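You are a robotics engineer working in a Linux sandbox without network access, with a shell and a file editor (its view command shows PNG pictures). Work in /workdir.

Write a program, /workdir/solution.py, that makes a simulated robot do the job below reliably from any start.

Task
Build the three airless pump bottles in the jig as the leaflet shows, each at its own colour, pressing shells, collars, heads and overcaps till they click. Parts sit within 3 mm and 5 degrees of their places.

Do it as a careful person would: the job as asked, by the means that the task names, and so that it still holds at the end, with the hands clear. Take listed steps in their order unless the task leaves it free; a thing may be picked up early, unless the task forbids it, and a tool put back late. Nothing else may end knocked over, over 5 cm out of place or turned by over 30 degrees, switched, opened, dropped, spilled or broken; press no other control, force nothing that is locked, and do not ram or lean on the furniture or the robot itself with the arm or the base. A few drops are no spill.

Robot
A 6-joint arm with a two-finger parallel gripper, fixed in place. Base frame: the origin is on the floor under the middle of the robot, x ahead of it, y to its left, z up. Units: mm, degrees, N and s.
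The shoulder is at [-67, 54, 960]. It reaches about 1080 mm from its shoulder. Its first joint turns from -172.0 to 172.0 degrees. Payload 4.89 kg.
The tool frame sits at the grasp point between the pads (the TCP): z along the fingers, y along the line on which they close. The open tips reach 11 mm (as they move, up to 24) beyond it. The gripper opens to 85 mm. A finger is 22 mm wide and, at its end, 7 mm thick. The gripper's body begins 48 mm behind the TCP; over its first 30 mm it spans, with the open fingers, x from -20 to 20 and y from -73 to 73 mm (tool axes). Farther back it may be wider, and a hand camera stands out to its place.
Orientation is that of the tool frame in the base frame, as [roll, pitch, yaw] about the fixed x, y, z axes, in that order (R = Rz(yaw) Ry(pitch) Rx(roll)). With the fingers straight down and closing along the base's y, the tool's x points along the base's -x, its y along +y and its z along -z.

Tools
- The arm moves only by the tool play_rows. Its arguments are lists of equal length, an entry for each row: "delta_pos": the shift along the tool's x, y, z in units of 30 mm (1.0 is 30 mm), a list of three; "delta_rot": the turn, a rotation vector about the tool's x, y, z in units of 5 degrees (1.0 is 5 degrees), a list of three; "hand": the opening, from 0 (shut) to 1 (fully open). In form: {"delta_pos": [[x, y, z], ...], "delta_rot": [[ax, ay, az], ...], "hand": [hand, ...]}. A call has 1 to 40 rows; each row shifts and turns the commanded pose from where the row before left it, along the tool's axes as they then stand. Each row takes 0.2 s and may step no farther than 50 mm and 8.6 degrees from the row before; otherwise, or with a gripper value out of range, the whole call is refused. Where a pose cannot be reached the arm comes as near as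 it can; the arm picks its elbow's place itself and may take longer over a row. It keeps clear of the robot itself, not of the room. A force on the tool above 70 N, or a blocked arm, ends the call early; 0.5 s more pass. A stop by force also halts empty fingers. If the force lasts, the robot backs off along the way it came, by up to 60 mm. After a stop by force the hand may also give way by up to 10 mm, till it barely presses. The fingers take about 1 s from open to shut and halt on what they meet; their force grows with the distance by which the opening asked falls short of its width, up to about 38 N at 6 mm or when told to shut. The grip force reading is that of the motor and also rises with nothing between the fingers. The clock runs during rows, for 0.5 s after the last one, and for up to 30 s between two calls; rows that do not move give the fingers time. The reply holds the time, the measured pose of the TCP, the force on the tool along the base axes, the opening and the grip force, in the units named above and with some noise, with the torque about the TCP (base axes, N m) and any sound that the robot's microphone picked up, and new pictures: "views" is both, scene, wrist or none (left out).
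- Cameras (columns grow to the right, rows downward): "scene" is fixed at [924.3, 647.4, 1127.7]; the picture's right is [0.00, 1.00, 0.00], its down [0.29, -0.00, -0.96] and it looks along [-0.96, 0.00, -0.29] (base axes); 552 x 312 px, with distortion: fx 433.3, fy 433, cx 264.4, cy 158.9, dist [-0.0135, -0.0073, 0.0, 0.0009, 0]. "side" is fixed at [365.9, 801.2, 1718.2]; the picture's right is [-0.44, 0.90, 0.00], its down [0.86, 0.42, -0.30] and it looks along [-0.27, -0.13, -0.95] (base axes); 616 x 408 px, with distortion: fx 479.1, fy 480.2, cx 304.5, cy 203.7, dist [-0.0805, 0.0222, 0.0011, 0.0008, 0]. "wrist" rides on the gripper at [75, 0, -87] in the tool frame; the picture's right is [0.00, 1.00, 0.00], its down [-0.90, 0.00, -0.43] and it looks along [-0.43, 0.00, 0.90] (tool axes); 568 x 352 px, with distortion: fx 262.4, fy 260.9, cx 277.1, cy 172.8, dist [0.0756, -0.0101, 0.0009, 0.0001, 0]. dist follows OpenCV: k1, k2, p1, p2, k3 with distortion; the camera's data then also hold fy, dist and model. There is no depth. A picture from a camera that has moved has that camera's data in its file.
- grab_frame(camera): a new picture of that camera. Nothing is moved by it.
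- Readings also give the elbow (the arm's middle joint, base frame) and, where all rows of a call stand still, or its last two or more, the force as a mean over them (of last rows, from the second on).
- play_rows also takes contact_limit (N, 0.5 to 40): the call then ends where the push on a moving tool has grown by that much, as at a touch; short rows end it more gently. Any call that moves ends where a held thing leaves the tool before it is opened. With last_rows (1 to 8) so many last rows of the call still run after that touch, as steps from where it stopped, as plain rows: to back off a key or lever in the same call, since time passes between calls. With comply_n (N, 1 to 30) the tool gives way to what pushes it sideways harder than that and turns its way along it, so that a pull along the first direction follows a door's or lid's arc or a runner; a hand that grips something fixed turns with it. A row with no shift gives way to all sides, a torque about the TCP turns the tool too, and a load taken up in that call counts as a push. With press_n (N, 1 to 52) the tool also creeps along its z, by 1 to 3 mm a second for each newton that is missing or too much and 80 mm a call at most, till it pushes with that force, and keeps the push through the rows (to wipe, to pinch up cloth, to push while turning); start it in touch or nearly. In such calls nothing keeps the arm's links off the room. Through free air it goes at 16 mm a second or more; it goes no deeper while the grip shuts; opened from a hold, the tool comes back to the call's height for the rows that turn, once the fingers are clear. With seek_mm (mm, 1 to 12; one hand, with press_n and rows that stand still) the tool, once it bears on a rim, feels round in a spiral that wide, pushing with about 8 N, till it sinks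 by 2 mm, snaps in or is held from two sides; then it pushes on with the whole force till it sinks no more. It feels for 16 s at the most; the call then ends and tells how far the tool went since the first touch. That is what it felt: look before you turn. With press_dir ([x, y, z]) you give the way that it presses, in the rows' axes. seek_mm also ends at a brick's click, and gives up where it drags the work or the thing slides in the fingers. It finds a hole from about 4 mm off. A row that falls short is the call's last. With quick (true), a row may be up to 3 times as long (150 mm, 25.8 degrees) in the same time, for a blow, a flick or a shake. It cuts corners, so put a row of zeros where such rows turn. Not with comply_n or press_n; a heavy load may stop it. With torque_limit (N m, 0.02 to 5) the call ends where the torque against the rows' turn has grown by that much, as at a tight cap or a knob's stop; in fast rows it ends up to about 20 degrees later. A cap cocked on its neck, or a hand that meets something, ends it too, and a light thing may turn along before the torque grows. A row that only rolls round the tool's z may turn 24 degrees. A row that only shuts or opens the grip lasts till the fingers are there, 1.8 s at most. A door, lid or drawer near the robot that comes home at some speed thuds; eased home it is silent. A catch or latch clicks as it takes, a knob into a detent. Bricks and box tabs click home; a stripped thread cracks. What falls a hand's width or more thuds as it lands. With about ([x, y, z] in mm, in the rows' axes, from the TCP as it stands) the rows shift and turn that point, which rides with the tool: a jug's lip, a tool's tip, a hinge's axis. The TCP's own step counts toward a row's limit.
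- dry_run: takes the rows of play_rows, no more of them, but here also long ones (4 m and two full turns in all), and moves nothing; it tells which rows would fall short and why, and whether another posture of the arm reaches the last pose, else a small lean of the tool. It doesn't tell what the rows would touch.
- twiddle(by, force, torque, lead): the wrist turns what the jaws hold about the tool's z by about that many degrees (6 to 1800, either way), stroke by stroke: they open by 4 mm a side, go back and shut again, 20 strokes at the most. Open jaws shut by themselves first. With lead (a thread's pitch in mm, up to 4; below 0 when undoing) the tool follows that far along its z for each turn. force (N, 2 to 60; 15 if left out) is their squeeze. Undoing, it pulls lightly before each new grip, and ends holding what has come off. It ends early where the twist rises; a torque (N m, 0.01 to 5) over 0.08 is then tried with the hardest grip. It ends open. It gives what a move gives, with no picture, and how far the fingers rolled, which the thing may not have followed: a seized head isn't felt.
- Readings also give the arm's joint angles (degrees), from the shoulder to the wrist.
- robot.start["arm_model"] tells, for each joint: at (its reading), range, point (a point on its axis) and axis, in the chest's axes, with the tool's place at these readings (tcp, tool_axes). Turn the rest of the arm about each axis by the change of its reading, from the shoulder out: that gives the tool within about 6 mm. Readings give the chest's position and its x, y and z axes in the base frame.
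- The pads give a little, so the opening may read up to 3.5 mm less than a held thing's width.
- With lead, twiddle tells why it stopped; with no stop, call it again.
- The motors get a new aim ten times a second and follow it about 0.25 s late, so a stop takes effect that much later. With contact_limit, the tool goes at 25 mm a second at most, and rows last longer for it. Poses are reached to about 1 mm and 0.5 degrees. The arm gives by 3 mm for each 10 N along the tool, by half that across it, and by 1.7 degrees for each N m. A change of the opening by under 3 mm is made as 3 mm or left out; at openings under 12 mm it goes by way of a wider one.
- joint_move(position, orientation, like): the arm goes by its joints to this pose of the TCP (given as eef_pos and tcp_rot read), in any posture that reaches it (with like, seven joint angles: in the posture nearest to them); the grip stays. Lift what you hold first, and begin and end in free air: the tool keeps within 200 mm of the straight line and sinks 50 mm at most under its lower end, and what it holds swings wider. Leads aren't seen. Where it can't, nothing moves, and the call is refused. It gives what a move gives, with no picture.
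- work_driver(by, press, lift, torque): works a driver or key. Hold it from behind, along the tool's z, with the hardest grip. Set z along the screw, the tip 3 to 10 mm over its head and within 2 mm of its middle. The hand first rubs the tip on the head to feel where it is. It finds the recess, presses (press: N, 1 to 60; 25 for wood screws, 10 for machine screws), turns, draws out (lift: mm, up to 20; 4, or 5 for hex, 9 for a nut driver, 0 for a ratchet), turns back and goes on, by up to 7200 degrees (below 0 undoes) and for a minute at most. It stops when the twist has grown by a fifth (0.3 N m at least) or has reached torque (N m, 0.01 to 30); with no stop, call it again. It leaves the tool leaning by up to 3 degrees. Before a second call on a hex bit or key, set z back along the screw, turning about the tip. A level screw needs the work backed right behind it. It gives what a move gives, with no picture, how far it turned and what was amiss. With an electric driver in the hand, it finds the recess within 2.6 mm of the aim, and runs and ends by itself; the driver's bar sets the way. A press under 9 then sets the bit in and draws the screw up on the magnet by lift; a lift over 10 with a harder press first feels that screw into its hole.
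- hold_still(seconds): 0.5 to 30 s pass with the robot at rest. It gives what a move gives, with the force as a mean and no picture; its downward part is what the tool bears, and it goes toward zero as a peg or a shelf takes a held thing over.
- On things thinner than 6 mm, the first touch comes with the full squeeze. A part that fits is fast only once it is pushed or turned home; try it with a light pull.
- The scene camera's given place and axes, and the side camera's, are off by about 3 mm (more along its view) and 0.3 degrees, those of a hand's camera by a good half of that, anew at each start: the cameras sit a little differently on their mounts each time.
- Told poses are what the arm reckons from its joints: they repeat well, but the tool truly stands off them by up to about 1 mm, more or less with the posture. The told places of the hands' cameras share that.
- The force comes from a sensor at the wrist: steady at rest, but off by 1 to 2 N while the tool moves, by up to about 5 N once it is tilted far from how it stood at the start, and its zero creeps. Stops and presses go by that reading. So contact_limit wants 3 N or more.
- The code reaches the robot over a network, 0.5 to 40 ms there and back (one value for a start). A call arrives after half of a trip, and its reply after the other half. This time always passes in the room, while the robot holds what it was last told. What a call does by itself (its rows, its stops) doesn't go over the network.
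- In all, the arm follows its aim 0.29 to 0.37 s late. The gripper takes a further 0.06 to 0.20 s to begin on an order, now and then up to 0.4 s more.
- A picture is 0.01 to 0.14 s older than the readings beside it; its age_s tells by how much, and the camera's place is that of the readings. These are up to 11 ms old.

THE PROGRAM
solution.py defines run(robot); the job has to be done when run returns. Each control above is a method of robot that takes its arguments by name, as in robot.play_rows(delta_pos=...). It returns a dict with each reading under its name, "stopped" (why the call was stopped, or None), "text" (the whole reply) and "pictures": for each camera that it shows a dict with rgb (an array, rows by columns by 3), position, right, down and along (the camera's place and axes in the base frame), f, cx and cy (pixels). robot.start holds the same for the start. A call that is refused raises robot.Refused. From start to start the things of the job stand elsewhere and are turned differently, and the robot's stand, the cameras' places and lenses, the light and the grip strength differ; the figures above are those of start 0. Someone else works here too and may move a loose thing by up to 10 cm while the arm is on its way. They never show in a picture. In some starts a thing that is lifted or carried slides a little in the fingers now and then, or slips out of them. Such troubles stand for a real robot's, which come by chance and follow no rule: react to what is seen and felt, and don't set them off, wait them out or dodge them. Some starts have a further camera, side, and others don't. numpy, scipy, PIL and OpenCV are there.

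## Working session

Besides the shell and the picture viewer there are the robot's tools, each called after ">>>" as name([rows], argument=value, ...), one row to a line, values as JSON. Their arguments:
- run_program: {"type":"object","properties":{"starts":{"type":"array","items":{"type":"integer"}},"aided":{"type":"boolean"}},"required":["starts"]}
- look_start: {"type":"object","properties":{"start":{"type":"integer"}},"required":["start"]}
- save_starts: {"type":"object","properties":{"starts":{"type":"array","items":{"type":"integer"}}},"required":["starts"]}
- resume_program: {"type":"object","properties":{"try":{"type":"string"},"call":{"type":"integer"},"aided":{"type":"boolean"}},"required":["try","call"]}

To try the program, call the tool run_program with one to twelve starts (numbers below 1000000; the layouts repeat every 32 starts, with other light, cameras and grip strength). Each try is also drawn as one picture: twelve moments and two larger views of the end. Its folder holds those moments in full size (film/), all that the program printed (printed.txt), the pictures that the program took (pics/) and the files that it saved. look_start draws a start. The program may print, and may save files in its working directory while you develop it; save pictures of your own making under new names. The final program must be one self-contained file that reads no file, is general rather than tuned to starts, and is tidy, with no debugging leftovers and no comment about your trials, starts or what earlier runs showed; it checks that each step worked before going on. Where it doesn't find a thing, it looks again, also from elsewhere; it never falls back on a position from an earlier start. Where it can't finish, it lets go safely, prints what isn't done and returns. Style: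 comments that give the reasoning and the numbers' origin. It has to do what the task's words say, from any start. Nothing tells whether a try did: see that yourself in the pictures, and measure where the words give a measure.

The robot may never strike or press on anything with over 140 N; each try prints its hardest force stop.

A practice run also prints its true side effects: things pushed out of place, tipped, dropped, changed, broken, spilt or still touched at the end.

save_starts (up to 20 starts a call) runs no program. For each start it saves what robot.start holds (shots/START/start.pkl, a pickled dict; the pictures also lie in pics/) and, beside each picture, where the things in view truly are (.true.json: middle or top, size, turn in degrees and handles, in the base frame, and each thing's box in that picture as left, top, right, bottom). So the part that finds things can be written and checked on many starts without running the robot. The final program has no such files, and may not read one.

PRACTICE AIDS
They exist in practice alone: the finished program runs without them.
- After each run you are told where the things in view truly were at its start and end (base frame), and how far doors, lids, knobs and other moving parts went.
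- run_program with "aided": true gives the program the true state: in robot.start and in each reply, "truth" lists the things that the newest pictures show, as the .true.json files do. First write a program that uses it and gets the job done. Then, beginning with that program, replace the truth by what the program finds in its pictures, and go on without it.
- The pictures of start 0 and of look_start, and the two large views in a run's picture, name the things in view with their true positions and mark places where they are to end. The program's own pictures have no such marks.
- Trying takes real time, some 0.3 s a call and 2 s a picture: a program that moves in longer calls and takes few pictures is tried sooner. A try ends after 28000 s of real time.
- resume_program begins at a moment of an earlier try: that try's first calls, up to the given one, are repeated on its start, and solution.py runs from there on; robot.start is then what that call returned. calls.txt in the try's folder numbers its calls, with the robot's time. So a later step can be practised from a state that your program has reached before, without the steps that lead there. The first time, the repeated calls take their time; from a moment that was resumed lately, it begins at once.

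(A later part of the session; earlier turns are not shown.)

```bash
cd /workdir; cat src/c_parts.py src/c_room.py
```

```text
# --------------------------------------------------------------------------
# The parts
# --------------------------------------------------------------------------

SHELL_LENGTH = {"pink": 52.0, "teal": 64.0, "purple": 84.0}
NOZZLE_RADIUS, NOZZLE_HEIGHT = 13.3, 13.2      # the middle of a head's white nozzle


class Shape:
    """drums: the cylinders of a part (radius, bottom, top, in the bottle's colour or else white);
    rims: the circles (radius, height) that show as edges;
    seat: the height of its base over the pocket's floor in the finished bottle."""

    def __init__(self, drums, rims, seat):
        self.drums, self.rims, self.seat = drums, rims, seat
        self.radius, self.length = drums[0][0], drums[-1][2]
        self.barrel = max(top for radius, _, top, _ in drums if radius == self.radius)
        painted = [z for _, *ends, paint in drums if paint for z in ends]
        self.painted_middle = (min(painted) + max(painted)) / 2


def shapes_of(colour):
    """The parts' forms as measured in close pictures, and the bottle's after each step."""
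    n = SHELL_LENGTH[colour]
    shapes = {
        "foot": Shape([(18, 0, 16, 1), (14, 16, 22, 1)],
                      [(17.7, 0.8), (17.6, 16), (13.7, 16.3), (13.5, 21)], 0),
        "shell": Shape([(18, 0, n - 8, 1), (16, n - 8, n, 1)],
                       [(17.9, 0.1), (14.8, 0), (18, n - 8), (16.2, n - 7.8), (15.6, n), (14.5, n)], 16),
        "refill": Shape([(13.5, 0, n - 21, 0), (13.5, n - 21, n - 12, 1), (13.5, n - 12, n - 6, 0), (7, n - 6, n + 4, 0)],
                        [(13.5, 1.2), (13.3, n - 21), (13.3, n - 12), (13.4, n - 7.7), (6.6, n + 4), (4.3, n + 4)], 22),
        "collar": Shape([(18, 0, 22, 1), (15.7, 22, 28, 1), (3, 28, 38, 0)],
                        [(17.9, 0.5), (16.3, 0), (17.8, 21.7), (15.5, 22), (15.2, 27.9), (3, 28.5), (2.8, 38)], n + 8),
        "head": Shape([(12, 0, 16, 1)], [(11.9, 0.4), (3.5, 0), (10.9, 16)], n + 40),
        "overcap": Shape([(18, 0, 31, 1)], [(17.9, 0.4), (16.2, 0), (17.5, 30.8)], n + 30),
    }
    drums, rims = [], []
    for kind in STEPS:
        part = shapes[kind]
        drums = drums + [(r, low + part.seat, top + part.seat, paint) for r, low, top, paint in part.drums
                         if r > 14 or top + part.seat > n + 16 or kind == "foot"]
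        rims = rims + [(r, z + part.seat) for r, z in part.rims if z > 0]
        shapes["built " + kind] = Shape(drums, rims, 0)
    return shapes


SHAPES = {(kind, colour): shape for colour in COLOURS for kind, shape in shapes_of(colour).items()}


def engagement(kind, colour):
    """How far a part goes down from where it first meets the rim of what takes it."""
    return {"foot": POCKET_DEPTH, "refill": SHELL_LENGTH[colour] - 6, "collar": 8.0}.get(kind, 6.0)


class Part:
    """A part in a pose: the middle of its base, its axis towards its top and,
    for a head that has shown it, the direction of its nozzle."""

    def __init__(self, kind, colour, base, axis, nozzle=None):
        self.kind, self.colour, self.key, self.shape = kind, colour, (kind, colour), SHAPES[kind, colour]
        self.base, self.axis, self.nozzle = np.array(base, float), unit(axis), nozzle
        self.match = self.support = 0.0

    def __str__(self):
        return "%s %s" % (self.colour, self.kind)

    def at(self, height):
        return self.base + height * self.axis

    @property
    def middle(self):
        return self.at((self.shape.barrel + self.shape.length) / 4)

    @property
    def top(self):
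        return self.at(self.shape.length)

    @property
    def lowest(self):
        rim = np.sqrt(max(1 - self.axis[2] ** 2, 0))
        return min(self.at(z)[2] - radius * rim for radius, *ends, _ in self.shape.drums for z in ends)

    @property
    def frame(self):
        if self.nozzle is None:
            return frame(self.axis)
        return np.column_stack([self.nozzle, np.cross(self.axis, self.nozzle), self.axis])

    def carried(self, p, R):
        """The same part, its pose taken as one in the frame (p, R)."""
        return Part(*self.key, p + R @ self.base, R @ self.axis, None if self.nozzle is None else R @ self.nozzle)

    def relative_to(self, p, R):
        return self.carried(-p @ R, R.T)

    def moved(self, shift, spin=(0, 0, 0)):
        """The same part shifted, and turned about its middle."""
        R = turn(spin)
        return self.carried(self.middle + shift - R @ self.middle, R)

    def balls(self):
        """Its surface as points, in the form that clearance takes."""
        points = np.vstack([ring(radius, z, 12)[0] for radius, low, top, _ in self.shape.drums
                            for z in np.linspace(low, top, 2 + int((top - low) / 12))])
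        return np.c_[points @ frame(self.axis).T + self.base, np.zeros(len(points))]

    def solids(self, margin=3.0):
        R = frame(self.axis)
        return [Solid(self.base, R, (-r, -r, low), (r, r, top), margin, True) for r, low, top, _ in self.shape.drums]

    def outline(self, view, grow):
        return view.outline([solid.corners() for solid in self.solids()], grow)

    def edges(self, view, others):
        """Points and tangents of its rims and flanks that the view shows."""
        R = frame(self.axis)
        eye = (view.position - self.base) @ R
        spacing = np.linalg.norm(eye) / view.f[0] * 2.5
        lines = [ring(radius, z, int(2 * np.pi * radius / spacing) + 1) for radius, z in self.shape.rims]
        for radius, low, top, _ in self.shape.drums:
            if np.hypot(*eye[:2]) > radius:
                spread = np.degrees(np.arccos(radius / np.hypot(*eye[:2])))
                heights = np.arange(low + 1, top - 0.9, spacing / np.hypot(*unit(eye)[:2]))
                for side in (-spread, spread):
                    flank = radius * heading(azimuth_of(eye) + side) + heights[:, None] * UP
                    lines.append((flank, np.tile(UP, (len(heights), 1))))
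        points, tangents = np.vstack([l[0] for l in lines]) @ R.T + self.base, np.vstack([l[1] for l in lines]) @ R.T
        shown = view.frames(points)
        sight, size = unit(self.middle - view.position), np.hypot(self.shape.length, 2 * self.shape.radius) / 2
        for solid in self.solids() + view.fingers + others:
            to_solid = solid.middle - view.position
            if to_solid @ to_solid - (to_solid @ sight) ** 2 < (size + np.linalg.norm(solid.half)) ** 2:
                shown &= ~solid.hides(points, view.position)
        return points[shown], tangents[shown]


def fit_edges(part, views, others, shift_sd, spin_sd, reaches=(4, 3, 2, 1.5, 1.5)):
    """Fits the part's edges to the views.  shift_sd and spin_sd (3 x 3) have as columns the
    ways in which its pose may be off, and by how much.  Sets match, the share of edges met, and
    support, their number beyond the third that a wrong pose meets too."""
    start, x, R = part, np.zeros(6), np.eye(3)
    ways = np.block([[shift_sd, np.zeros((3, 3))], [np.zeros((3, 3)), spin_sd]])
    for count, reach in enumerate(reaches):
        if count % 3 == 0:
            edges = [(view, (points - part.middle) @ R, tangents @ R) for view in views
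                     for points, tangents in [part.edges(view, others)] if len(points) >= 8]
        rows, offs, weights = [], [], []
        for view, spokes, tangents in edges:
            spokes = spokes @ R.T
            _, normal, off, weight = view.find_edges(part.middle + spokes, tangents @ R.T, reach)
            uv = view.project(part.middle + spokes + 0.1 * np.eye(4, 3)[:, None])
            by_shift = ((uv[:3] - uv[3]) * normal).sum(2).T / 0.1
            rows.append(np.c_[by_shift, np.radians(np.cross(spokes, by_shift))] @ ways)
            offs.append(off)
            weights.append(weight)
        if not rows:
            return start.moved(np.zeros(3))
        rows, off, weight, step = np.vstack(rows), np.concatenate(offs), np.concatenate(weights), np.zeros(6)
        for _ in range(4):
            # Cauchy weights; neighbouring points err alike, so each counts as good to 1.5 px.
            trust = weight / (1 + ((off - rows @ step) / (0.3 * reach)) ** 2) / 1.5 ** 2
            step = np.linalg.solve(rows.T @ (rows * trust[:, None]) + np.eye(6), rows.T @ (trust * off) - x)
        x += step
        shift, spin = np.split(ways @ x, 2)
        part, R = start.moved(shift, spin), turn(spin)
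    met = weight * np.exp(-((off - rows @ step) / 0.8) ** 2)
    part.match, part.support = met.mean(), np.sum(met - 1 / 3)
    return part


def find_nozzle(head, view, others, facing):
    """The direction of the white spot on the head's wall, or None where none stands out.
    It is sought up to facing degrees from the camera's side."""
    R, azimuths = frame(head.axis), np.arange(360.0)
    grey, red, blue = np.moveaxis(view.shades * np.float32([1, 1 / 1.5, 1 / 1.5]), 2, 0)
    least, most = np.minimum(0, np.minimum(red, blue)), np.maximum(0, np.maximum(red, blue))
    whiteness = grey - (red + blue) / 3 + 2 * least - most
    spokes = heading(azimuths) @ R.T
    points = head.at(NOZZLE_HEIGHT) + (NOZZLE_RADIUS + np.array([-0.6, 0, 0.6]))[:, None, None] * spokes
    profile = sample(whiteness, view.project(points)).mean(0)
    shown = view.sees(points[2])
    shown &= np.abs(wrap(azimuths - azimuth_of((view.position - head.base) @ R))) <= facing
    for solid in head.solids() + others:
        shown &= ~solid.hides(points[2], view.position)
    # The nozzle takes up 18 degrees, so the background is read 18 degrees to either side.
    excess = np.where(shown, profile - np.maximum(np.roll(profile, 18), np.roll(profile, -18)), 0)
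    peak = ndimage.uniform_filter1d(excess, 7, mode="wrap").argmax()
    if excess[peak] < 18:
        return None
    window = (peak + np.arange(-18, 19)) % 360
    above = np.maximum(profile[window] - (profile[peak] - excess[peak] / 2), 0)
    return unit(above @ spokes[window])


class Glimpse:
    """The rays, of all views, that pass near a spot, and how much of one colour each shows."""

    def __init__(self, views, evidence, spot, radius):
        eyes, rays, values = [], [], []
        for view, (colour, known) in zip(views, evidence):
            distance = np.linalg.norm(spot - view.position)
            if distance < 600:
                across = grid(*[np.arange(-radius, radius + 1, 3.0)] * 2)
                points = spot + across[np.hypot(*across.T) < radius] @ frame(spot - view.position)[:, :2].T
                uv = view.project(points)
                use = sample(known, uv) > 0.5
                eyes.append(np.tile(view.position, (use.sum(), 1)))
                rays.append(unit(points[use] - view.position))
                values.append(sample(colour, uv)[use])
        self.spot = spot
        self.eyes, self.rays = np.float32(np.vstack(eyes) - spot), np.float32(np.vstack(rays))
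        self.values = np.concatenate(values)

    def render(self, part, blur):
        """How much of each ray the part's coloured drums would cover.  Seen along a ray, a
        drum is an ellipse drawn along a line; nearer drums are laid over farther ones."""
        axis, cos = np.float32(part.axis), self.rays @ np.float32(part.axis)
        sin = np.sqrt(np.maximum(1 - cos * cos, 1e-6))
        to_eye = self.eyes - np.float32(part.base - self.spot)
        beside = to_eye - self.rays * (to_eye * self.rays).sum(1, keepdims=True)
        along = beside @ axis / sin
        across2 = np.maximum((beside * beside).sum(1) - along * along, 0)
        squash2 = np.maximum(cos * cos, 0.01)
        from_top, from_base, open_ = 0.0, 0.0, 1.0
        for radius, low, top, paint in part.shape.drums:
            beyond2 = np.maximum(np.abs(along - (low + top) / 2 * sin) - (top - low) / 2 * sin, 0) ** 2 / squash2
            size = np.sqrt(across2 + beyond2) + 1e-3
            cover = np.clip(0.5 - (size - radius) * size / np.sqrt(across2 + beyond2 / squash2 + 1e-6) / blur, 0, 1)
            from_top = from_top * (1 - cover) + paint * cover
            from_base, open_ = from_base + paint * cover * open_, open_ * (1 - cover)
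        return np.where(cos < 0, from_top, from_base)

    def fit(self, part, blurs):
        """Slides a resting part, and turns a lying one, till it covers the colour best.  Gives it
        with its gain: the rays of that colour that it accounts for, less those it wrongly claims."""
        ways = np.diag([1, 1, 0, 0, 0, 3.0])[[0, 1] if part.axis[2] else [0, 1, 5]]
        for blur in blurs:
            drawn = self.render(part, blur)
            slopes = np.stack([self.render(part.moved(way[:3], way[3:]), blur) - drawn for way in ways], 1)
            step = np.linalg.solve(slopes.T @ slopes + 0.05 * np.eye(len(ways)), slopes.T @ (self.values - drawn))
            part = part.moved(*np.split(np.clip(step, -12, 12) @ ways, 2))
        drawn = self.render(part, 2.5)
        return part, drawn @ (2 * self.values - drawn)

# --------------------------------------------------------------------------
# The table and what stands on it
# --------------------------------------------------------------------------

LEAFLET_WIDTH, LEAFLET_HEIGHT, LEAFLET_LEAN = 420.0, 300.0, 29.0       # an A3 card on a prop


def seen_at(views, images, points):
    """For each view: its image's values at the points, and whether it sees them."""
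    uv = [view.project(np.float32(points)) for view in views]
    return (np.array([sample(image, at) for image, at in zip(images, uv)]),
            np.array([sample(view.clear, at) for view, at in zip(views, uv)]) > 0.99)


def find_mat(jig, views):
    """The dark mat lies square with the jig and ends where the bright table begins."""
    xs, ys = np.arange(-600, 601, 4.0), np.arange(-400, 301, 4.0)
    light, seen = seen_at(views, [view.light for view in views], jig.to_base(grid(xs, ys, [-JIG_HEIGHT])))
    darkest = np.where(seen, light, 255).min(0) * seen.any(0)
    level = np.where(seen.any(0), (light * seen).sum(0) / np.maximum(seen.sum(0), 1), darkest).reshape(len(xs), len(ys))
    ends = []
    for places, rows in ((xs, level[:, (ys > -180) & (ys < 20)]), (ys, level[np.abs(xs) < 240].T)):
        profile = np.percentile(rows, 30, axis=1)
        bright = profile > 1.45 * np.median(profile[np.abs(places + 70) < 100])
        ends.append((np.max(places[bright & (places < 0)], initial=places[0]),
                     np.min(places[bright & (places > 0)], initial=places[-1])))
    (x0, x1), (y0, y1) = ends
    return Solid(jig.origin, jig.R, (x0, y0, -JIG_HEIGHT - 30), (x1, y1, -JIG_HEIGHT), 1.0)


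def find_leaflet(jig, views):
    """The leaning plane behind the jig on which all views agree about the print: what is
    darker than the white round it.  Its solid takes in the prop behind it."""
    images = []
    for view in views:
        paper = cv2.morphologyEx(view.light, cv2.MORPH_CLOSE, np.ones((21, 21)))
        images.append(cv2.GaussianBlur((1 - view.light / (paper + 1)) * (paper > 0.6 * np.percentile(paper, 95)), (0, 0), 1.2))
    us, vs = np.arange(-340, 341, 5.0), np.arange(20, LEAFLET_HEIGHT, 5.0)
    sheet = grid(us, [0], vs)

    def plane(x):
        return (jig.to_base([0, x[0], -JIG_HEIGHT - MAT_THICKNESS]),
                jig.R @ turn([0, 0, x[1]]) @ turn([-LEAFLET_LEAN, 0, 0]))

    def agreement(x):
        origin, R = plane(x)
        ink, seen = seen_at(views, images, sheet @ R.T + origin)
        count = seen.sum(0)
        mean = (ink * seen).sum(0) / np.maximum(count, 1)
        spread = np.sqrt((((ink - mean) * seen) ** 2).sum(0) / np.maximum(count - 1, 1))
        return np.clip(mean - 2 * spread, 0, 0.2) * (count >= 2) * np.minimum(count, 4) / 4

    x = max(grid(np.arange(84, 240, 12), np.arange(-20, 21, 5)), key=lambda x: agreement(x).sum())
    for step in (0.5, 0.25):
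        x = max(x + grid([-12, 0, 12], [-5, 0, 5]) * step, key=lambda x: agreement(x).sum())
    drawn = sheet[agreement(x) > 0.08, 0]
    if len(drawn) < 100:
        return None
    # The print ends within 35 mm of the card's sides; what was not seen of it may lie on either side.
    left, right = np.percentile(drawn, [1, 99]) + [-35, 35]
    return Solid(*plane(x), (min(left, right - LEAFLET_WIDTH), 0, 0),
                 (max(right, left + LEAFLET_WIDTH), 140, LEAFLET_HEIGHT + 10), 10.0)


class Heap:
    """Something shapeless, like a cloth, as the points of a 12 mm grid that it fills."""
    margin = 9.0

    def __init__(self, points):
        self.points, self.tree, self.top = points, cKDTree(points), points[:, 2].max()
        self.middle, self.half = (points.max(0) + points.min(0)) / 2, np.ptp(points, axis=0) / 2

    def corners(self):
        return self.points

    def distance(self, points):
        return self.tree.query(points)[0]

    def hides(self, points, eye):
        return np.zeros(len(points), bool)


def find_heaps(jig, views):
    """Whatever has a bottle's colour from all sides and is far bigger than any part.
    A crumpled cloth is lower than 70 mm; what seems higher is only what it hides."""
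    axes = np.arange(-750, 751, 12.0), np.arange(-300, 451, 12.0), np.arange(-22, 40, 12.0)
    points, heaps = jig.to_base(grid(*axes)), []
    values, seen = seen_at(views, [np.dstack([view.colour[name] for name in COLOURS]) for view in views], points)
    for colour in np.moveaxis(values, 2, 0):
        filled = (seen.sum(0) >= 2) & ((colour * seen).sum(0) > 0.8 * seen.sum(0))
        labels, _ = ndimage.label(filled.reshape([len(axis) for axis in axes]))
        # The largest part fills 50 of the grid's cells.
        for label in np.flatnonzero(np.bincount(labels.ravel()) > 200)[1:]:
            heaps.append(Heap(points[labels.ravel() == label]))
    return heaps


class Room:
    """All that is known of the table: the fixed things, the loose parts by kind and colour,
    and the bottles by colour, as far as they are built."""

    def __init__(self, jig):
        self.jig, self.loose, self.bottles = jig, {}, {}
        self.tumbled = set()        # parts that have fallen, and so may be upside down
        self.table_z = jig.mat_z - MAT_THICKNESS
        # Until it has been seen, the arm keeps off all that could stand there.
        self.mat = Solid(jig.origin, jig.R, (-900, -400, -100), (900, 600, 80), 5.0)
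        self.clutter = [Solid(jig.origin, jig.R @ turn([-20, 0, 0]), (-900, 90, -100), (900, 600, 330), 5.0)]
        self.backdrop = []

    def measure(self, views):
        self.mat, self.clutter = find_mat(self.jig, views), [find_leaflet(self.jig, views) or self.clutter[0]]
        self.clutter += find_heaps(self.jig, views)
        self.backdrop = [points[points[:, 2] > self.table_z - 1] for points in (thing.corners() for thing in self.clutter)]

    def solids(self, without=(), working_on=None):
        """working_on: the colour of a bottle that the fingers have to come close to."""
        jig = self.jig
        fixed = [Solid(jig.origin, jig.R, (-900, -400, -100), (900, 600, self.table_z - jig.origin[2]), 1.0),
                 Solid(jig.origin, jig.R, (JIG_X[0], JIG_Y[0], -JIG_HEIGHT), (JIG_X[1], JIG_Y[1], 0), 1.0), self.mat]
        margins = [(part, 3.0) for part in self.loose.values()]
        margins += [(bottle, 0.6 if colour == working_on else 3.0) for colour, bottle in self.bottles.items()]
        return fixed + self.clutter + [solid for part, margin in margins if part.key not in without
                                       for solid in part.solids(margin)]

    def seat(self, kind, colour):
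        """The part where it is to end, on its bottle as that stands."""
        floor = self.bottles[colour].base if colour in self.bottles else self.jig.pocket(colour)
        nozzle = -self.jig.R[:, 1] if kind == "head" else None
        return Part(kind, colour, floor + SHAPES[kind, colour].seat * UP, UP, nozzle)

    def on_bottle(self, part):
        """Whether the part is in its place, or perched on the rim of it."""
        off = part.base - self.seat(*part.key).base
        return np.hypot(*off[:2]) < 6 and -5 < off[2] < engagement(*part.key) + 6 and angle(part.axis, UP) < 15

    def entered(self, part):
        """Whether it is past that rim, so that a straight push takes it home."""
        return self.on_bottle(part) and part.base[2] < self.seat(*part.key).base[2] + engagement(*part.key) - 2.7

    def without(self, parts):
        """The room as it would be with these parts taken away."""
        room = copy.copy(self)
        room.loose = {key: part for key, part in self.loose.items() if part not in parts}
        return room

    def free_spots(self, part, keep_from):
        """A few places on the mat, in easy reach, with room all round and near the part,
        but out of the way of a hand that works at the parts to keep from."""
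        spots = self.jig.to_base(grid(np.arange(-420, 421, 20), np.arange(-240, 101, 20), [-JIG_HEIGHT]))
        others = [solid for solid in self.solids(without=[part.key]) if solid.top > self.mat.top + 1]
        room = np.min([solid.distance(spots + 10 * UP) for solid in others], axis=0)
        for other in keep_from:
            room = np.minimum(room, np.linalg.norm(spots - other.middle, axis=1) - 110)
        inside = (self.mat.half - np.abs((spots - self.mat.middle) @ self.mat.R))[:, :2].min(1)
        costs = (np.linalg.norm(spots - part.middle, axis=1) + 12 * np.maximum(95 - room, 0) + 20 * np.maximum(70 - inside, 0)
                 + 5 * np.maximum(np.abs(np.linalg.norm((spots - HUB)[:, :2], axis=1) - 660) - 170, 0))
        chosen = []
        for spot in spots[np.argsort(costs)][((room > 50) & (inside > 45))[np.argsort(costs)]]:
            if len(chosen) < 3 and all(np.linalg.norm(spot - other) > 70 for other in chosen):
                chosen.append(spot)
        return chosen

    def floor(self, spot):
        """The height of what a part there would rest on."""
        x, y, _ = self.jig.to_local(spot)
        if JIG_X[0] < x < JIG_X[1] and JIG_Y[0] < y < JIG_Y[1]:
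            in_pocket = min(np.hypot(x - at, y) for at in POCKET_X.values()) < 8
            return self.jig.origin[2] - POCKET_DEPTH * in_pocket
        return self.jig.mat_z if self.mat.distance(np.array([[*spot[:2], self.mat.top - 1]]))[0] < 0 else self.table_z

    def rested(self, part):
        return part.moved(UP * (self.floor(part.middle) - part.lowest))

    def evidence(self, view, colour, parts):
        """One colour in a view, and where it tells anything: not where a known thing accounts
        for it, nor where another colour may stand in front."""
        shown = view.colour[colour]
        other = sum(view.colour.values()) - shown > 0.3
        spoken_for = view.outline([self.jig.label(colour)] + self.backdrop, grow=4)
        for part in itertools.chain(self.bottles.values(), parts):
            if part.colour == colour:
                spoken_for |= part.outline(view, grow=3)
        known = view.clear * ~other * ~(spoken_for & (shown > 0.05))
        return shown * known, known

    def stray_colour(self, view, spot):
        """The area (square mm) of colour within 90 mm of the spot that no known thing accounts for."""
        near = view.outline([spot + np.vstack([ring(90, z, 16)[0] for z in (-10, 30)])])
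        stray = sum(self.evidence(view, colour, self.loose.values())[0] for colour in COLOURS) > 0.6
        stray = cv2.morphologyEx(np.uint8(stray & near), cv2.MORPH_OPEN, np.ones((3, 3)))
        return stray.sum() * (np.linalg.norm(spot - view.position) / view.f[0]) ** 2

    def refine(self, part, views):
        """The pose near this one that fits the views' edges best.  A part is taken to rest flat,
        and a standing one to be upright, unless another pose fits clearly better."""
        views = sorted((view for view in views if view.sees(part.middle[None])[0]),
                       key=lambda view: np.linalg.norm(view.position - part.middle))[:7]
        others = self.solids(without=[part.key])[1:]
        if self.on_bottle(part) and part.kind in STEPS:
            return fit_edges(part, views, others, np.diag([2, 2, 1.0]), np.eye(3) * 1.5)

        lies, pivot = abs(part.axis[2]) < 0.5, part.shape.painted_middle
        axis = unit(part.axis * [1, 1, 0]) if lies else UP
        # A refill cannot stand on its neck, and a collar on its stem only leaning.
        ways = (1, -1) if lies or (part.key in self.tumbled and part.kind not in ("refill", "collar")) else (1,)
        starts = [self.rested(Part(*part.key, part.at(pivot) - way * pivot * axis, way * axis)) for way in ways]
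        resting = others, np.diag([3, 3, 0.7]), np.diag([0.5, 0.5, 8])
        fits = [fit_edges(start, views, *resting) for start in starts]
        if lies and 0.2 < max(fit.match for fit in fits) < 0.55:
            fits += [fit_edges(start.moved(slide * axis), views, *resting) for start in starts for slide in (-7, 7)]
        best = max(fits, key=lambda fit: fit.support if fit.support > 0 else fit.match - 1)
        # On the edge of the mat or the jig, or on another part, it may lean.
        around = best.middle + ring(best.shape.length / 2 if lies else best.shape.radius, 0, 8)[0]
        floors = {self.floor(spot) for spot in around}
        if 0.2 < best.match < 0.45 or len(floors) > 1:
            free = others, np.eye(3) * 3, np.eye(3) * 6
            leans = np.outer([-12, 12], np.cross(UP, best.axis)) if lies else ring(20, 0, 6)[0]
            starts = [best.moved(np.zeros(3), lean) for lean in leans]
            if part.kind == "collar" and part.key in self.tumbled:
                # Upside down it rests on its stem and its rim, 38 degrees off plumb.
                starts += [Part(*part.key, best.middle - 15 * axis, axis) for axis in unit(ring(0.78, -1, 8)[0])]
            starts = [part] + [start.moved(UP * (min(floors) - start.lowest)) for start in starts]
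            starts = [fit_edges(start, views[:4], *free, (4, 3, 2)) for start in starts]
            leaning = fit_edges(max(starts, key=lambda fit: fit.match), views, *free)
            if leaning.match > best.match + 0.06:
                return leaning
        return best

    def search(self, views, colour, kinds):
        """Finds these kinds of one colour, the other loose parts being where they are known to be.
        The spot where most views show the colour is taken first; every kind is tried there in
        every posture, and what the best of them covers is struck out.  In the end the kinds are
        dealt out to the spots, one to each."""
        places = self.jig.to_base(grid(np.arange(-600, 601, 8.0), np.arange(-320, 361, 8.0), np.arange(-16, 60, 14.0)))
        taken = self.clutter + [solid for bottle in self.bottles.values() for solid in bottle.solids()]
        open_ = np.all([thing.distance(places) > 8 for thing in taken], axis=0)
        spots, struck = [], list(self.loose.values())
        for _ in range(len(kinds) + 4):
            evidence = [self.evidence(view, colour, struck) for view in views]
            blurred, seen = seen_at(views, [cv2.GaussianBlur(np.dstack(pair), (0, 0), 6) for pair in evidence], places)
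            # The root lets a refill's thin band count nearly as much as a whole part.
            near = np.abs(blurred[..., 0]) ** 0.25
            say = seen * np.where((near > 0.3) | (blurred[..., 1] > 0.95), 1, 0.3)
            votes = (near * say).sum(0) / np.maximum(say.sum(0) + 1, 3.5) * open_
            if votes.max() < 0.22:
                break
            spot = places[votes.argmax()]
            open_ &= np.linalg.norm(places - spot, axis=1) > 22
            tried = self.try_kinds(views, evidence, colour, kinds, spot)
            best, merit = max(tried, key=lambda entry: entry[1])
            if merit > 0:
                spots.append(tried)
                struck.append(best)
        merits = np.array([[merit for _, merit in tried] for tried in spots]).reshape(-1, len(kinds))
        for row, column in zip(*linear_sum_assignment(np.sqrt(merits), maximize=True)):
            if merits[row, column] > 0:
                self.loose[kinds[column], colour] = spots[row][column][0]

    def try_kinds(self, views, evidence, colour, kinds, spot):
        """For each kind: its best pose near the spot, and its merit by colour and by edges."""
        glimpse, tried = Glimpse(views, evidence, spot, 52), []
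        for kind in kinds:
            starts = [Part(kind, colour, spot - SHAPES[kind, colour].painted_middle * axis, axis)
                      for axis in [UP, *heading(np.arange(0, 180, 45.0))]]
            standing, *lying = [glimpse.fit(self.rested(part), (16, 10, 6)) for part in starts]
            rough = standing, max(lying, key=lambda entry: entry[1])
            tried.append([glimpse.fit(self.rested(part), (5, 3, 3)) for part, _ in rough])
        most = max(gain for poses in tried for _, gain in poses)
        results = []
        for poses in tried:
            fits = [(self.refine(part, views), gain) for part, gain in poses if gain > max(0.7 * most, 8)]
            merits = [(part, gain * part.match * (part.match > 0.3)) for part, gain in fits]
            results.append(max(merits, key=lambda entry: entry[1], default=(None, 0.0)))
        return results
```

```bash
cd /workdir; cat src/d_arm.py src/e_grips.py; cat dev/dbg.py
```

```text
# --------------------------------------------------------------------------
# Room for the arm
# --------------------------------------------------------------------------

@functools.lru_cache(maxsize=None)
def hand_balls(opening):
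    """The hand as balls (x, y, z, radius) in the tool frame; the fingers as points."""
    balls = []
    for (low, high), spacing in zip(finger_boxes(opening), (5, 8, 10, 12) * 2):
        points = grid(*[np.linspace(a, b, int(np.ceil(abs(b - a) / spacing)) + 1) for a, b in zip(low, high)])
        points = points[(np.isclose(points, low) | np.isclose(points, high)).any(1)]
        balls.append(np.c_[points, np.zeros(len(points))])
    body = [(0, 0, -88, 40), (0, 0, -115, 42), (0, 0, -145, 44), (0, 0, -175, 46), (0, 0, -205, 46)]
    camera = [(*CAMERA_AT, 24), (58, 0, -105, 18), (42, 0, -120, 20), (-46, 0, -101, 28)]
    return np.vstack(balls + [body, camera])


def clearance(poses, balls, solids, spare=0.0, slack=0.0):
    """The least distance of hand and arm from the solids in these poses, less spare, in
    units of each solid's margin: 1 will do, and more than 3 is no better than 3."""
    points, radii = [], []
    for p, R in poses:
        q = joints_for(p, R, slack)
        if q is None:
            return -np.inf
        # The joints' housings lie within 68 mm of the arm's corners, the links within 55.
        corners = arm_at(q)[2]
        links = np.linspace(corners[:-1], corners[1:], 8)[1:-1].reshape(-1, 3)
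        points += [balls[:, :3] @ R.T + p, corners, links]
        radii += [balls[:, 3], np.full(len(corners), 68.0), np.full(len(links), 55.0)]
    points, radii = np.vstack(points), np.concatenate(radii) + spare
    least = 3.0
    for solid in solids:
        reach = radii + 3 * solid.margin
        near = points[:, 2] - reach < solid.top
        near[near] = np.linalg.norm(points[near] - solid.middle, axis=1) < reach[near] + np.linalg.norm(solid.half)
        if near.any():
            least = min(least, (solid.distance(points[near]) - radii[near]).min() / solid.margin)
    return least


def straight(start, end, step):
    """Poses along a straight line, at most step mm and 8 degrees (a row's limit) apart."""
    (p0, R0), (p1, R1) = start, end
    spin = turn_between(R0, R1)
    count = int(np.ceil(max(np.linalg.norm(p1 - p0) / step, np.linalg.norm(spin) / 8, 1e-6)))
    return [(p0 + (p1 - p0) * k / count, turn(spin * k / count) @ R0) for k in range(1, count + 1)]


def by_joints(q0, q1, step, swing):
    """Poses turned as by an even motion of the joints, which never winds the wrist up.  The TCP
    goes straight with swing 0, and on that motion's own arc with swing 1."""
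    ends = arm_at(q0)[0], arm_at(q1)[0]

    def pose(share):
        p, R, _ = arm_at(q0 + share * (q1 - q0))
        return swing * p + (1 - swing) * (ends[0] + share * (ends[1] - ends[0])), R

    poses = [pose(share) for share in np.linspace(0, 1, 9)]
    count = int(np.ceil(8 * max(max(np.linalg.norm(b[0] - a[0]) / step, np.linalg.norm(turn_between(a[1], b[1])) / 7.5)
                                for a, b in zip(poses, poses[1:])) - 1e-3))
    return [pose(share) for share in np.linspace(0, 1, count + 1)[1:]]


def raised(pose, balls, level):
    """Joints that hold the hand's lowest point at that level, drawn in if it is out of reach."""
    p, R = pose
    p = p + UP * max(0.0, level - p[2] - (balls[:, :3] @ R[2] - balls[:, 3]).min())
    for pull in range(0, 300, 10):
        q = joints_for(p - pull * heading(azimuth_of(p - HUB)), R)
        if q is not None:
            return q
    return None


def route(start, end, balls, solids, level):
    """Rows of a clear way up, across at that level or higher, and down; or None."""
    first, last = joints_for(*start, slack=6.0), joints_for(*end)
    if first is None or last is None:
        return None
    for swing, height in itertools.product((0, 1), level + np.arange(0, 330, 30)):
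        stops = [first, raised(start, balls, height), raised(end, balls, height), last]
        if any(q is None for q in stops):
            continue
        legs = list(zip(stops, stops[1:]))
        up, across, down = (by_joints(a, b, 15, swing) for a, b in legs)
        # The way up may begin closer to something than its margin, but must not get worse.
        if (clearance(across or [arm_at(stops[1])[:2]], balls, solids, spare=10) >= 1
                and clearance(down + [end], balls, solids) >= 1
                and (not up or clearance(up, balls, solids, slack=6.0) >= min(1, clearance([start], balls, solids, slack=6.0)))):
            # The arm lags and cuts corners, so it rests for a row at each.
            rows = [by_joints(a, b, 42, swing) for a, b in legs]
            return [pose for leg in rows if leg for pose in leg + leg[-1:]] + [end]
    return None


# --------------------------------------------------------------------------
# The arm
# --------------------------------------------------------------------------

class Arm:
    """Moves the tool to poses in the base frame; rows are steps from the pose last asked."""

    def __init__(self, robot):
        self.robot, self.clicks = robot, 0
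        self.read(robot.start)
        self.aim, self.opening = self.pose, FULL_OPENING
        self.held = None            # the part in the fingers, in the tool frame

    def read(self, reply):
        self.reply = reply
        self.p = np.array(reply["eef_pos"], float)
        self.R = Rotation.from_euler("xyz", reply["tcp_rot"], degrees=True).as_matrix()
        self.pose, self.width = (self.p, self.R), reply["width"]
        self.force = np.array(reply["ft_force"], float)
        self.clicks += "snap" in reply["text"]

    def play(self, poses, **options):
        for first in range(0, len(poses), 40):
            shifts, turns = [], []
            for p, R in poses[first:first + 40]:
                before = self.aim[1]
                shifts.append(((p - self.aim[0]) @ before / 30).tolist())
                turns.append((turn_between(before, R) @ before / 5).tolist())
                self.aim = (p, R)
            hand = [float(self.opening / FULL_OPENING)] * len(shifts)
            try:
                self.read(self.robot.play_rows(delta_pos=shifts, delta_rot=turns, hand=hand, **options))
                stopped = self.reply["stopped"]
            except self.robot.Refused as refusal:
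                stopped = refusal
            if self.held and self.width < self.held.shape.radius:
                self.held, stopped = None, "the %s slipped out" % self.held
            if stopped:
                self.aim = self.pose
                # Fingertips that have borne on a rim pass for having held it.
                if self.held or "held thing" not in str(stopped):
                    raise Trouble(str(stopped))
                return self.line(*poses[-1])

    def line(self, p, R=None, step=30.0, rest=0, **options):
        end = (np.asarray(p, float), self.aim[1] if R is None else R)
        self.play(straight(self.aim, end, step) + [end] * rest, **options)

    def follow(self, rows):
        """A way through free air.  The arm keeps to about 1 mm, so a larger difference at
        its end is an error in the reckoning of the pose last asked."""
        self.play(rows)
        if np.linalg.norm(self.p - self.aim[0]) > 2.5 or np.linalg.norm(turn_between(self.R, self.aim[1])) > 1:
            self.aim = self.pose
            self.line(*rows[-1], rest=1)

    def settle(self, p, within=0.4):
        """The joints stick by up to 0.8 mm; asks for a little more till the TCP is there."""
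        for _ in range(4):
            if np.linalg.norm(p - self.p) < within:
                break
            self.line(self.aim[0] + 0.8 * (p - self.p))

    def set_opening(self, opening):
        """The fingers need 0.6 s at the most to begin, and 1 s for their whole way."""
        rows = 2 + int(abs(opening - self.width) / FULL_OPENING * 5)
        self.opening = opening
        self.play([self.aim] * rows)

    def picture(self):
        """The picture may be 0.14 s old and the arm 0.37 s late: it rests first."""
        self.play([self.aim], views="wrist")
        return View(self.reply["pictures"]["wrist"], (self.p, self.R, self.width))


def viewpoints(target, wish, distance, near):
    """Poses that show the target to the wrist camera from about the wished side, the best
    first; of equal ones, those near the given joint angles.  The target lies 8 degrees
    above the picture's middle, clear of the fingers."""
    found = []
    for azimuth, incline in grid(np.arange(0, 360, 15), np.arange(-20, 61, 10)):
        back = heading(azimuth) * np.sin(np.radians(incline)) + UP * np.cos(np.radians(incline))
        R = tool_down(azimuth, angle(CAMERA_ALONG, UP) - 8 - incline)
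        p = target + distance * back - R @ CAMERA_AT
        q = joints_for(p, R)
        if q is not None:
            found.append((angle(back, wish) + 0.08 * np.abs(q - near).max(), (p, R)))
    return [pose for _, pose in sorted(found, key=lambda entry: entry[0])]

# --------------------------------------------------------------------------
# Grips
# --------------------------------------------------------------------------

HOVER = 65.0            # from this far above a grip the camera sees the part between the fingers
PEEK = 40.0             # with this gap it sees a bottle's top past the held part
# The fingers would meet the jig's top or the shell's rim, so these two are let go above their seats.
LET_GO_ABOVE = {"foot": 3.5, "refill": 28.0}
Hold = collections.namedtuple("Hold", "part lean azimuths cost")        # its part is in the tool frame
Stance = collections.namedtuple("Stance", "cost part pose opening")
Move = collections.namedtuple("Move", "held pick put")


def holds(part, aims_nozzle):
    """The ways to hold a part by its barrel.  The tool leans from the part's axis, so one that
    lies can be stood up; a point of the axis lies a few mm behind the fingertips."""
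    shape, tip = part.shape, tip_reach(2 * part.shape.radius)
    # The pads miss a nozzle that is within 45 degrees of the tool's x, either way.
    sides = grid([0, 180], np.arange(-36, 37, 12)).sum(1)
    azimuths = sides[:, None] if aims_nozzle else [sides if part.nozzle is not None else np.arange(0, 360, 15)]
    leans = [0] + [way * lean for lean in (8, 15, 25, 35, 45, 55, 65, 75, 90, 105, 120, 135) for way in (1, -1)]
    stations = [at for at in shape.barrel - np.array([0, 3, 6, 10, 15, 22, 36, 50, 64]) if at > 0]
    for lean, station, depth in itertools.product(leans, stations, (8, 3)):
        axis = np.array([np.sin(np.radians(lean)), 0, -np.cos(np.radians(lean))])
        held = Part(*part.key, (tip - depth) * UP - station * axis, axis)
        x, _, z = held.at(np.arange(0.5, shape.barrel)[:, None]).T
        touching = np.sum((np.abs(x) < 11) & (z < tip) & (z > tip - 38))
        x, _, z, _ = held.balls().T
        if touching >= 6 and not np.any((z < -42) & (np.abs(x) < 30)) and (lean or depth == 8):
            # A long line of contact keeps the part from turning between the pads.
            for choice in azimuths:
                yield Hold(held, lean, choice, 12 / min(touching, 20) + (8 - depth) / 8)


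def backed(pose, distance):
    """The pose that far up, in the plane of the pads."""
    p, R = pose
    return p + distance * unit(UP - R[:, 1] * R[2, 1]), R


def pose_for(held, goal, R):
    """The pose, turned as little from R as may be, that puts the held part at the goal."""
    axis = R @ held.axis
    R = turn(unit(np.cross(axis, goal.axis)) * angle(axis, goal.axis)) @ R
    if held.nozzle is not None and goal.nozzle is not None:
        R = turn(-azimuth_of(R @ held.nozzle @ goal.frame) * goal.axis) @ R
    return goal.base - R @ held.base, R


def grip_clearance(pose, part, opening, solids):
    """Clearance of the hand as it holds the part there, and as it comes or leaves open."""
    way = [backed(pose, distance) for distance in (0, 12, 25, 45, HOVER)]
    least = clearance([pose], hand_balls(2 * part.shape.radius), solids)
    return least if least < 1 else min(least, clearance(way, hand_balls(opening), solids))


def awkwardness(pose, rise, near):
    """What speaks against a pose that is to be reached from rise mm above, where the arm is
    most stretched; near are the joint angles that it comes from."""
    p, R = backed(pose, rise + 5)
    q = joints_for(p, R)
    if q is None:
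        return np.inf
    return (angle(R[:, 2], -UP) / 40) ** 2 + (R[2, 1] / 0.25) ** 2 + np.abs(q - near).max() / 500 + max(30 - q[2], 0) / 25


def stances(hold, part, near):
    """The poses that hold the part that way, the least awkward first."""
    Rs = part.frame @ Rotation.from_euler("z", hold.azimuths, degrees=True).as_matrix() @ tool_down(0, hold.lean)
    # The pads stay nearly upright, and the fingers within 68 degrees of straight down.
    poses = [(part.base - R @ hold.part.base, R) for R in Rs[(np.abs(Rs[:, 2, 1]) < 0.45) & (Rs[:, 2, 2] < -0.37)]]
    rise = max(HOVER, engagement(*part.key) - LET_GO_ABOVE.get(part.kind, 0) + PEEK)
    found = [Stance(awkwardness(pose, rise, near), part, pose, None) for pose in poses]
    return sorted((stance for stance in found if stance.cost < np.inf), key=lambda stance: stance.cost)


def clearest(candidates, solids, below):
    """The best of the stances once their clearance counts too, if it costs less than below."""
    best = None
    for stance, gap in itertools.product(candidates, (8.0, 4.5)):
        cost, opening = stance.cost + (8 - gap) / 5, 2 * (stance.part.shape.radius + gap)
        if cost < below:
            room = grip_clearance(stance.pose, stance.part, opening, solids)
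            cost += 0.4 * (3 - room) ** 2
            if room >= 1 and cost < below:
                best, below = stance._replace(cost=cost, opening=opening), cost
    return best


def plan_move(part, goal, solids, near):
    """The best hold, with the stances that take the part where it is and leave it at the
    goal; or None.  Holds are tried by their least possible cost, till none can do better."""
    options = []
    for hold in holds(part, aims_nozzle=goal.nozzle is not None):
        picks = stances(hold, part, near)
        puts = stances(hold, goal, near) if picks else []
        if puts:
            options.append((hold.cost + picks[0].cost + puts[0].cost, hold, picks, puts))
    best, below = None, np.inf
    for least, hold, picks, puts in sorted(options, key=lambda option: option[0]):
        if least < below:
            pick = clearest(picks, solids, below - hold.cost - puts[0].cost)
            put = pick and clearest(puts, solids, below - hold.cost - pick.cost)
            if put:
                best, below = Move(hold.part, pick, put), hold.cost + pick.cost + put.cost - 0.05
    return best


def plan_fitting(room, part, near):
    """The move that takes the part straight to its bottle, or None."""
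    goal = room.seat(*part.key).moved(UP * LET_GO_ABOVE.get(part.kind, 0))
    if part.nozzle is None:
        goal.nozzle = None
    return plan_move(part, goal, room.solids([part.key], part.colour), near)


def can_grip(room, part, near):
    solids = room.solids([part.key])
    return any(clearest(stances(hold, part, near), solids, np.inf) for hold in holds(part, aims_nozzle=False))


def rests(room, part, keep_from=()):
    """Poses for the part on free spots: standing, or else lying with its top more or less
    towards the robot, from where a leaning hand can take it."""
    spots = room.free_spots(part, keep_from)
    places = [(spot, UP) for spot in spots]
    places += [(spot, heading(azimuth_of(HUB - spot) + off)) for spot in spots for off in (0, 60, -60)]
    return [room.rested(Part(*part.key, spot - part.shape.length / 2 * axis, axis)) for spot, axis in places]


def plan_parking(room, part, near, keep_from=()):
    """The move to a free spot from which the part can be fitted, or None."""
    for goal in rests(room, part, keep_from) if can_grip(room, part, near) else ():
        move = plan_move(part, goal, room.solids([part.key]), near)
        if move and plan_fitting(room, goal, near):
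            return move
    return None


def plan_dragging(room, part, near):
    """A lying part may be too close to something for a finger to fit between.  Then the fingertips
    straddle its back, 44 degrees down either side, and draw it across to where it can be gripped."""
    radius, solids = part.shape.radius, room.solids([part.key])
    opening, astride = 1.4 * radius, []
    for lean in (90, 75, 105, 60, 120) if abs(part.axis[2]) < 0.2 else ():
        axis = np.array([np.sin(np.radians(lean)), 0, -np.cos(np.radians(lean))])
        edge = np.array([11 * np.sign(lean - 90), 0, tip_reach(opening)])
        held = Part(*part.key, edge + 0.71 * radius * np.cross(axis, [0, 1, 0]) - part.shape.barrel / 2 * axis, axis)
        astride += stances(Hold(held, lean, np.arange(0, 360, 8), 0.0), part, near)
    for distance in (40, -40, 60, -60, 28, -28, 20, -20, 16, -16, 12, -12) if astride else ():
        shift = distance * unit(np.cross(UP, part.axis))
        goal, shares = part.moved(shift), np.linspace(0, 1, 5)
        swept = np.vstack([part.moved(share * shift + UP).balls()[:, :3] for share in shares[1:]])
        if min(solid.distance(swept).min() for solid in solids) < -1 or room.floor(goal.middle) != room.floor(part.middle):
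            continue
        for pick in sorted(astride, key=lambda stance: stance.cost):
            p, R = pick.pose
            way = [backed((p + share * shift, R), up) for share in shares for up in (0, 30, HOVER)]
            if clearance(way, hand_balls(opening), solids) >= 1:
                if can_grip(room, goal, near):
                    return Move(None, pick._replace(opening=opening), Stance(0.0, goal, (p + shift, R), opening))
                break
    return None


def plan_putting_down(room, held, pose, near):
    """The stance that leaves a part on a free spot, however it is held; or None."""
    hold = Hold(held, np.degrees(np.arctan2(held.axis[0], -held.axis[2])), np.arange(0, 360, 15), 0.0)
    puts = (clearest(stances(hold, goal, near), room.solids(), np.inf) for goal in rests(room, held.carried(*pose)))
    return next(filter(None, puts), None)


def plan_touch(spot, opening, rise, solids, near):
    """The pose in which the fingertips, coming from rise mm above, touch a level face at the spot:
    upright if that is in reach, else leaning, with their lowest edge on it."""
    poses = [(spot - R @ [-11 * np.sign(lean), 0, tip_reach(opening)], R)
             for azimuth, lean in grid(np.arange(0, 360, 15), [0, 8, -8, 15, -15, 25, -25]) for R in [tool_down(azimuth, lean)]]
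    for pose in sorted(poses, key=lambda pose: awkwardness(pose, rise, near) + 0.5 * (pose[1][2, 0] != 0)):
        if clearance([backed(pose, distance) for distance in np.linspace(3, rise, 6)], hand_balls(opening), solids) >= 1.5:
            return pose
    raise Trouble("no room to press")
"""dev wrapper: traces the job into trace.txt and logs replies"""
import sys,pickle,time,traceback
import numpy as np
import core
from core import *
from data import key_of
np.set_printoptions(precision=1,suppress=True,linewidth=200)
class Spy:
    def __init__(s,robot):
        s.r=robot; s.start=robot.start; s.Refused=robot.Refused; s.log=[]; s.T={}; s.t=0; s.n=0; s.note(robot.start)
    def note(s,o):
        s.t=o.get('time',s.t)
        if o.get('pictures'): s.T={key_of(t['name']):t for t in o.get('truth',[])}
        e={k:v for k,v in o.items() if k!='pictures'}
        e['pictures']={k:{a:b for a,b in p.items() if a!='rgb'} for k,p in (o.get('pictures') or {}).items()}
        s.log.append(e)
    def play_rows(s,**k):
        o=s.r.play_rows(**k); s.n+=1; s.note(o)
        h=[l for l in o['text'].split('\n') if l.startswith('heard')]
        if h or o['stopped']: say('      !',*h,o['stopped'] or '')
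        return o
    def __getattr__(s,n): return getattr(s.r,n)
S=None; F=None; STATE={}
def say(*a): print('%4d %6.1f'%(S.n,S.t),*a,file=F,flush=True)
def vs(part):
    t=S.T.get(part.key)
    if not t: return ''
    x=' dnoz %.1f'%wrap(azimuth_of(part.nozzle)-t['yaw']+90) if part.nozzle is not None and part.axis[2]>.9 else ''
    return 'err %s dtilt %.1f%s'%(part.at(part.shape.length/2)-t['centre'],angle(part.axis,UP)-t['tilt'],x)
def hook(cls,name,before=None,after=None):
    f=getattr(cls,name)
    def g(*a,**k):
        c=before(*a,**k) if before else None
        r=f(*a,**k)
        if after: after(c,r,*a,**k)
        return r
    setattr(cls,name,g)
def snap(job,tag):
    STATE[S.n,tag]=pickle.dumps(({k:v for k,v in job.__dict__.items() if k!='arm'}|{'held':job.arm.held},job.arm.aim,job.arm.opening,job.arm.clicks))
def install():
    oi=Trouble.__init__
    def ti(self,*a):
        oi(self,*a); say('TROUBLE',*a); print('%d %.0fs'%(S.n,S.t),str(a[0])[:90])
    Trouble.__init__=ti
    hook(Job,'learn_table',after=lambda c,r,j:say('table',j.room.jig.origin,'%.1f'%j.room.jig.yaw,np.round(j.mount,2),len(j.room.loose),'match',np.round(sorted(p.match for p in j.room.loose.values())[:3],2).tolist()))
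    hook(Job,'feel_jig',after=lambda c,r,j:say('felt %.1f seen %.1f'%(r,j.room.jig.origin[2])))
    hook(Job,'survey',after=lambda c,r,j:say('survey',len(j.room.loose)+sum(j.done.values()),[(str(p),round(float(p.match),2)) for p in j.room.loose.values() if p.match<.45 or p.axis[2]<.99]))
    hook(Job,'advance',before=lambda j,k:(snap(j,'advance'),say('== advance',k[0][0],[c for _,c in k]))[0])
    hook(Job,'recover',before=lambda j,k:snap(j,'recover'))
    hook(Room,'stray_colour',after=lambda c,r,*a:STATE.__setitem__('stray',r))
    hook(Job,'confirm',before=lambda j,k,v:(snap(j,'confirm'),j.room.loose[k])[1],after=lambda c,r,j,k,v:say('  confirm',r,'m %.2f'%r.match,'moved',r.middle-c.middle,'tilt %.0f'%angle(r.axis,UP),'stray %.0f'%STATE['stray'],vs(r),'' if r.nozzle is None else 'noz %.1f'%wrap(azimuth_of(r.nozzle)-j.room.jig.yaw+90)))
    def g(j,m,v): say('  grip lean %.0f cost %.1f/%.1f open %.0f'%(np.degrees(np.arctan2(m.held.axis[0],-m.held.axis[2])),m.pick.cost,m.put.cost,m.pick.opening),m.held.base)
    hook(Job,'grip',before=g,after=lambda c,r,j,m,v:say('  gripped w %.1f'%j.arm.width,'F',j.arm.force))
    hook(Job,'measure_held',before=lambda j,v:(snap(j,'held'),j.arm.held)[1],after=lambda c,r,j,v:say('  held shift',j.arm.held.middle-c.middle,'turn %.1f'%angle(j.arm.held.axis,c.axis),'m %.2f'%fit_edges(j.arm.held.carried(*j.arm.pose),[v],[],np.eye(3)*.01,np.eye(3)*.01,(1.5,)).match,vs(j.arm.held.carried(*j.arm.pose))))
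    hook(Job,'measure_bottle',before=lambda j,c,v:j.room.bottles[c],after=lambda c,r,j,k,v:say('  bottle shift',j.room.bottles[k].base-c.base,'off pocket',j.room.bottles[k].base-j.room.jig.pocket(k),'m %.2f'%fit_edges(j.room.bottles[k],[v],j.room.solids([c.key])[1:]+(j.arm.held.carried(*j.arm.pose).solids() if j.arm.held else []),np.eye(3)*.01,np.eye(3)*.01,(1.5,)).match))
    op=Job.push
    def push(j,floor):
        rec=[]; z=j.arm.force.copy(); c=j.arm.clicks
        try:
            for f,p in op(j,floor):
                rec.append('%.1f:%.0f%s'%(j.arm.p[2]-floor,f,'*'*(j.arm.clicks-c))); c=j.arm.clicks; side=(j.arm.force-z)[:2]; yield f,p
        finally: say('    push',' '.join(rec),side if rec else '')
    Job.push=push
    hook(Job,'press_home',before=lambda j,p,c:say('  press',p))
def start(robot):
    global S,F
    S=Spy(robot); F=open('trace.txt','w'); install(); return S
def dump():
    pickle.dump(S.log,open('log.pkl','wb')); pickle.dump(STATE,open('state.pkl','wb'))
def run(robot):
    s=start(robot)
    try: core.run(s)
    except Exception: print(traceback.format_exc()[-900:])
    finally: dump()
def resume(robot,folder,n,tag='advance'):
    s=start(robot); s.n=n; job=Job(s); d,aim,op,cl=pickle.loads(pickle.load(open(folder+'/state.pkl','rb'))[n,tag])
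    job.arm.held=d.pop('held'); job.__dict__.update(d); job.arm.aim,job.arm.opening,job.arm.clicks=aim,op,cl
    return job
```

```bash
cd /workdir; cut -c1-220 runs/017_start57/trace.txt | head -80; ls runs/017_start57
```

```text
 426  623.2 TROUBLE the purple refill slipped out
 426  623.2 == advance refill ['purple']
 426  623.2 TROUBLE no way to grip it
 445  675.4 survey 18 [('purple refill', 0.45)]
 445  675.4 == advance refill ['purple']
 447  693.1   confirm purple refill m 0.53 moved [ 0.  -0.3  0.5] tilt 90 stray 0 err [ 0.7 -0.8  0.8] dtilt 0.0 
 454  705.7     push 8.8:-0 4.5:0 1.7:2 1.2:7 [-0.4 -0.8]
 457  710.7 == advance refill ['purple']
 459  726.2 TROUBLE the purple refill is not where it was
 478  760.4 survey 18 [('purple refill', 0.47)]
 478  760.4 == advance refill ['purple']
 480  780.8   confirm purple refill m 0.52 moved [ 0.2 -0.3  0.3] tilt 90 stray 0 err [ 0.8  0.  -0.3] dtilt 0.0 
 487  796.2     push 9.4:0 5.3:0 1.9:2 1.5:5 [-0.3 -1.1]
 489  800.0       ! stopped in row 4: the held thing left the tool; the commanded pose is now the measured one
 491  801.9 == advance refill ['purple']
 493  819.1 TROUBLE the purple refill is not where it was
 512  854.8 survey 18 [('purple refill', 0.55)]
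 512  854.8 == advance refill ['purple']
 514  880.7   confirm purple refill m 0.62 moved [ 0.  -0.4  0.2] tilt 90 stray 0 err [ 0.6 -0.8  0.7] dtilt 0.1 
 514  880.7   grip lean 90 cost 1.2/0.2 open 36 [-68.    0.   20.9]
 516  898.0   confirm purple refill m 0.61 moved [-0.   0.1  0. ] tilt 90 stray 0 err [ 0.5 -0.7  0.7] dtilt -0.0 
 520  903.8   gripped w 26.4 F [ 0.2  0.4 -0.2]
 523  910.1   held shift [-0.1 -0.1 -0.1] turn 0.2 m 0.45 err [ 1.4 -0.3  0.6] dtilt -0.3
 534  921.5     push 17.8:0 14.3:0 10.3:1 8.3:3 8.2:10 [-1.  -1.6]
 538  926.4 == advance refill ['purple']
 540  934.0   confirm purple refill m 0.70 moved [ 0.2 -0.3  0.2] tilt 90 stray 0 err [ 0.8 -0.7  0.1] dtilt 0.0 
 540  934.0   grip lean 55 cost 1.1/2.0 open 43 [-51.6   0.   57.1]
 542  941.9   confirm purple refill m 0.68 moved [ 0.1 -0.   0.2] tilt 90 stray 0 err [ 0.9 -0.8  0.3] dtilt 0.1 
 549  950.6   gripped w 26.0 F [ 1.  -0.3  0.3]
 552  958.3   held shift [0.4 0.1 0.1] turn 0.2 m 0.53 err [ 0.2 -1.3  1.3] dtilt 0.1
 552  958.3   bottle shift [-2.4 -0.9  0. ] off pocket [-1.8 -0.3  0. ] m 0.38
 572  976.8     push 50.4:-0 47.7:4 47.3:9 46.9:13 44.4:14 40.8:14 38.4:17 35.0:17 30.8:17 26.9:17 22.3:17 16.6:17 11.8:17 7.0:17 1.5:17 -0.8:17 [0.2 0.1]
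 577  982.6   confirm purple refill m 0.65 moved [ 0.1 -0.1  0.2] tilt 0 stray 0 err [ 1.  -0.9  1.2] dtilt 0.2 
 577  982.6   press purple refill
 594  999.9     push 35.1:0 32.0:2 31.8:8 31.7:12 31.6:16 29.9:17 26.1:17 21.7:16 17.2:17 12.3:17 7.5:17 4.5:20 4.4:26 [-0.3 -0.3]
calls.txt
film
film.png
log.pkl
pics
printed.txt
solution.py
state.pkl
trace.txt
```

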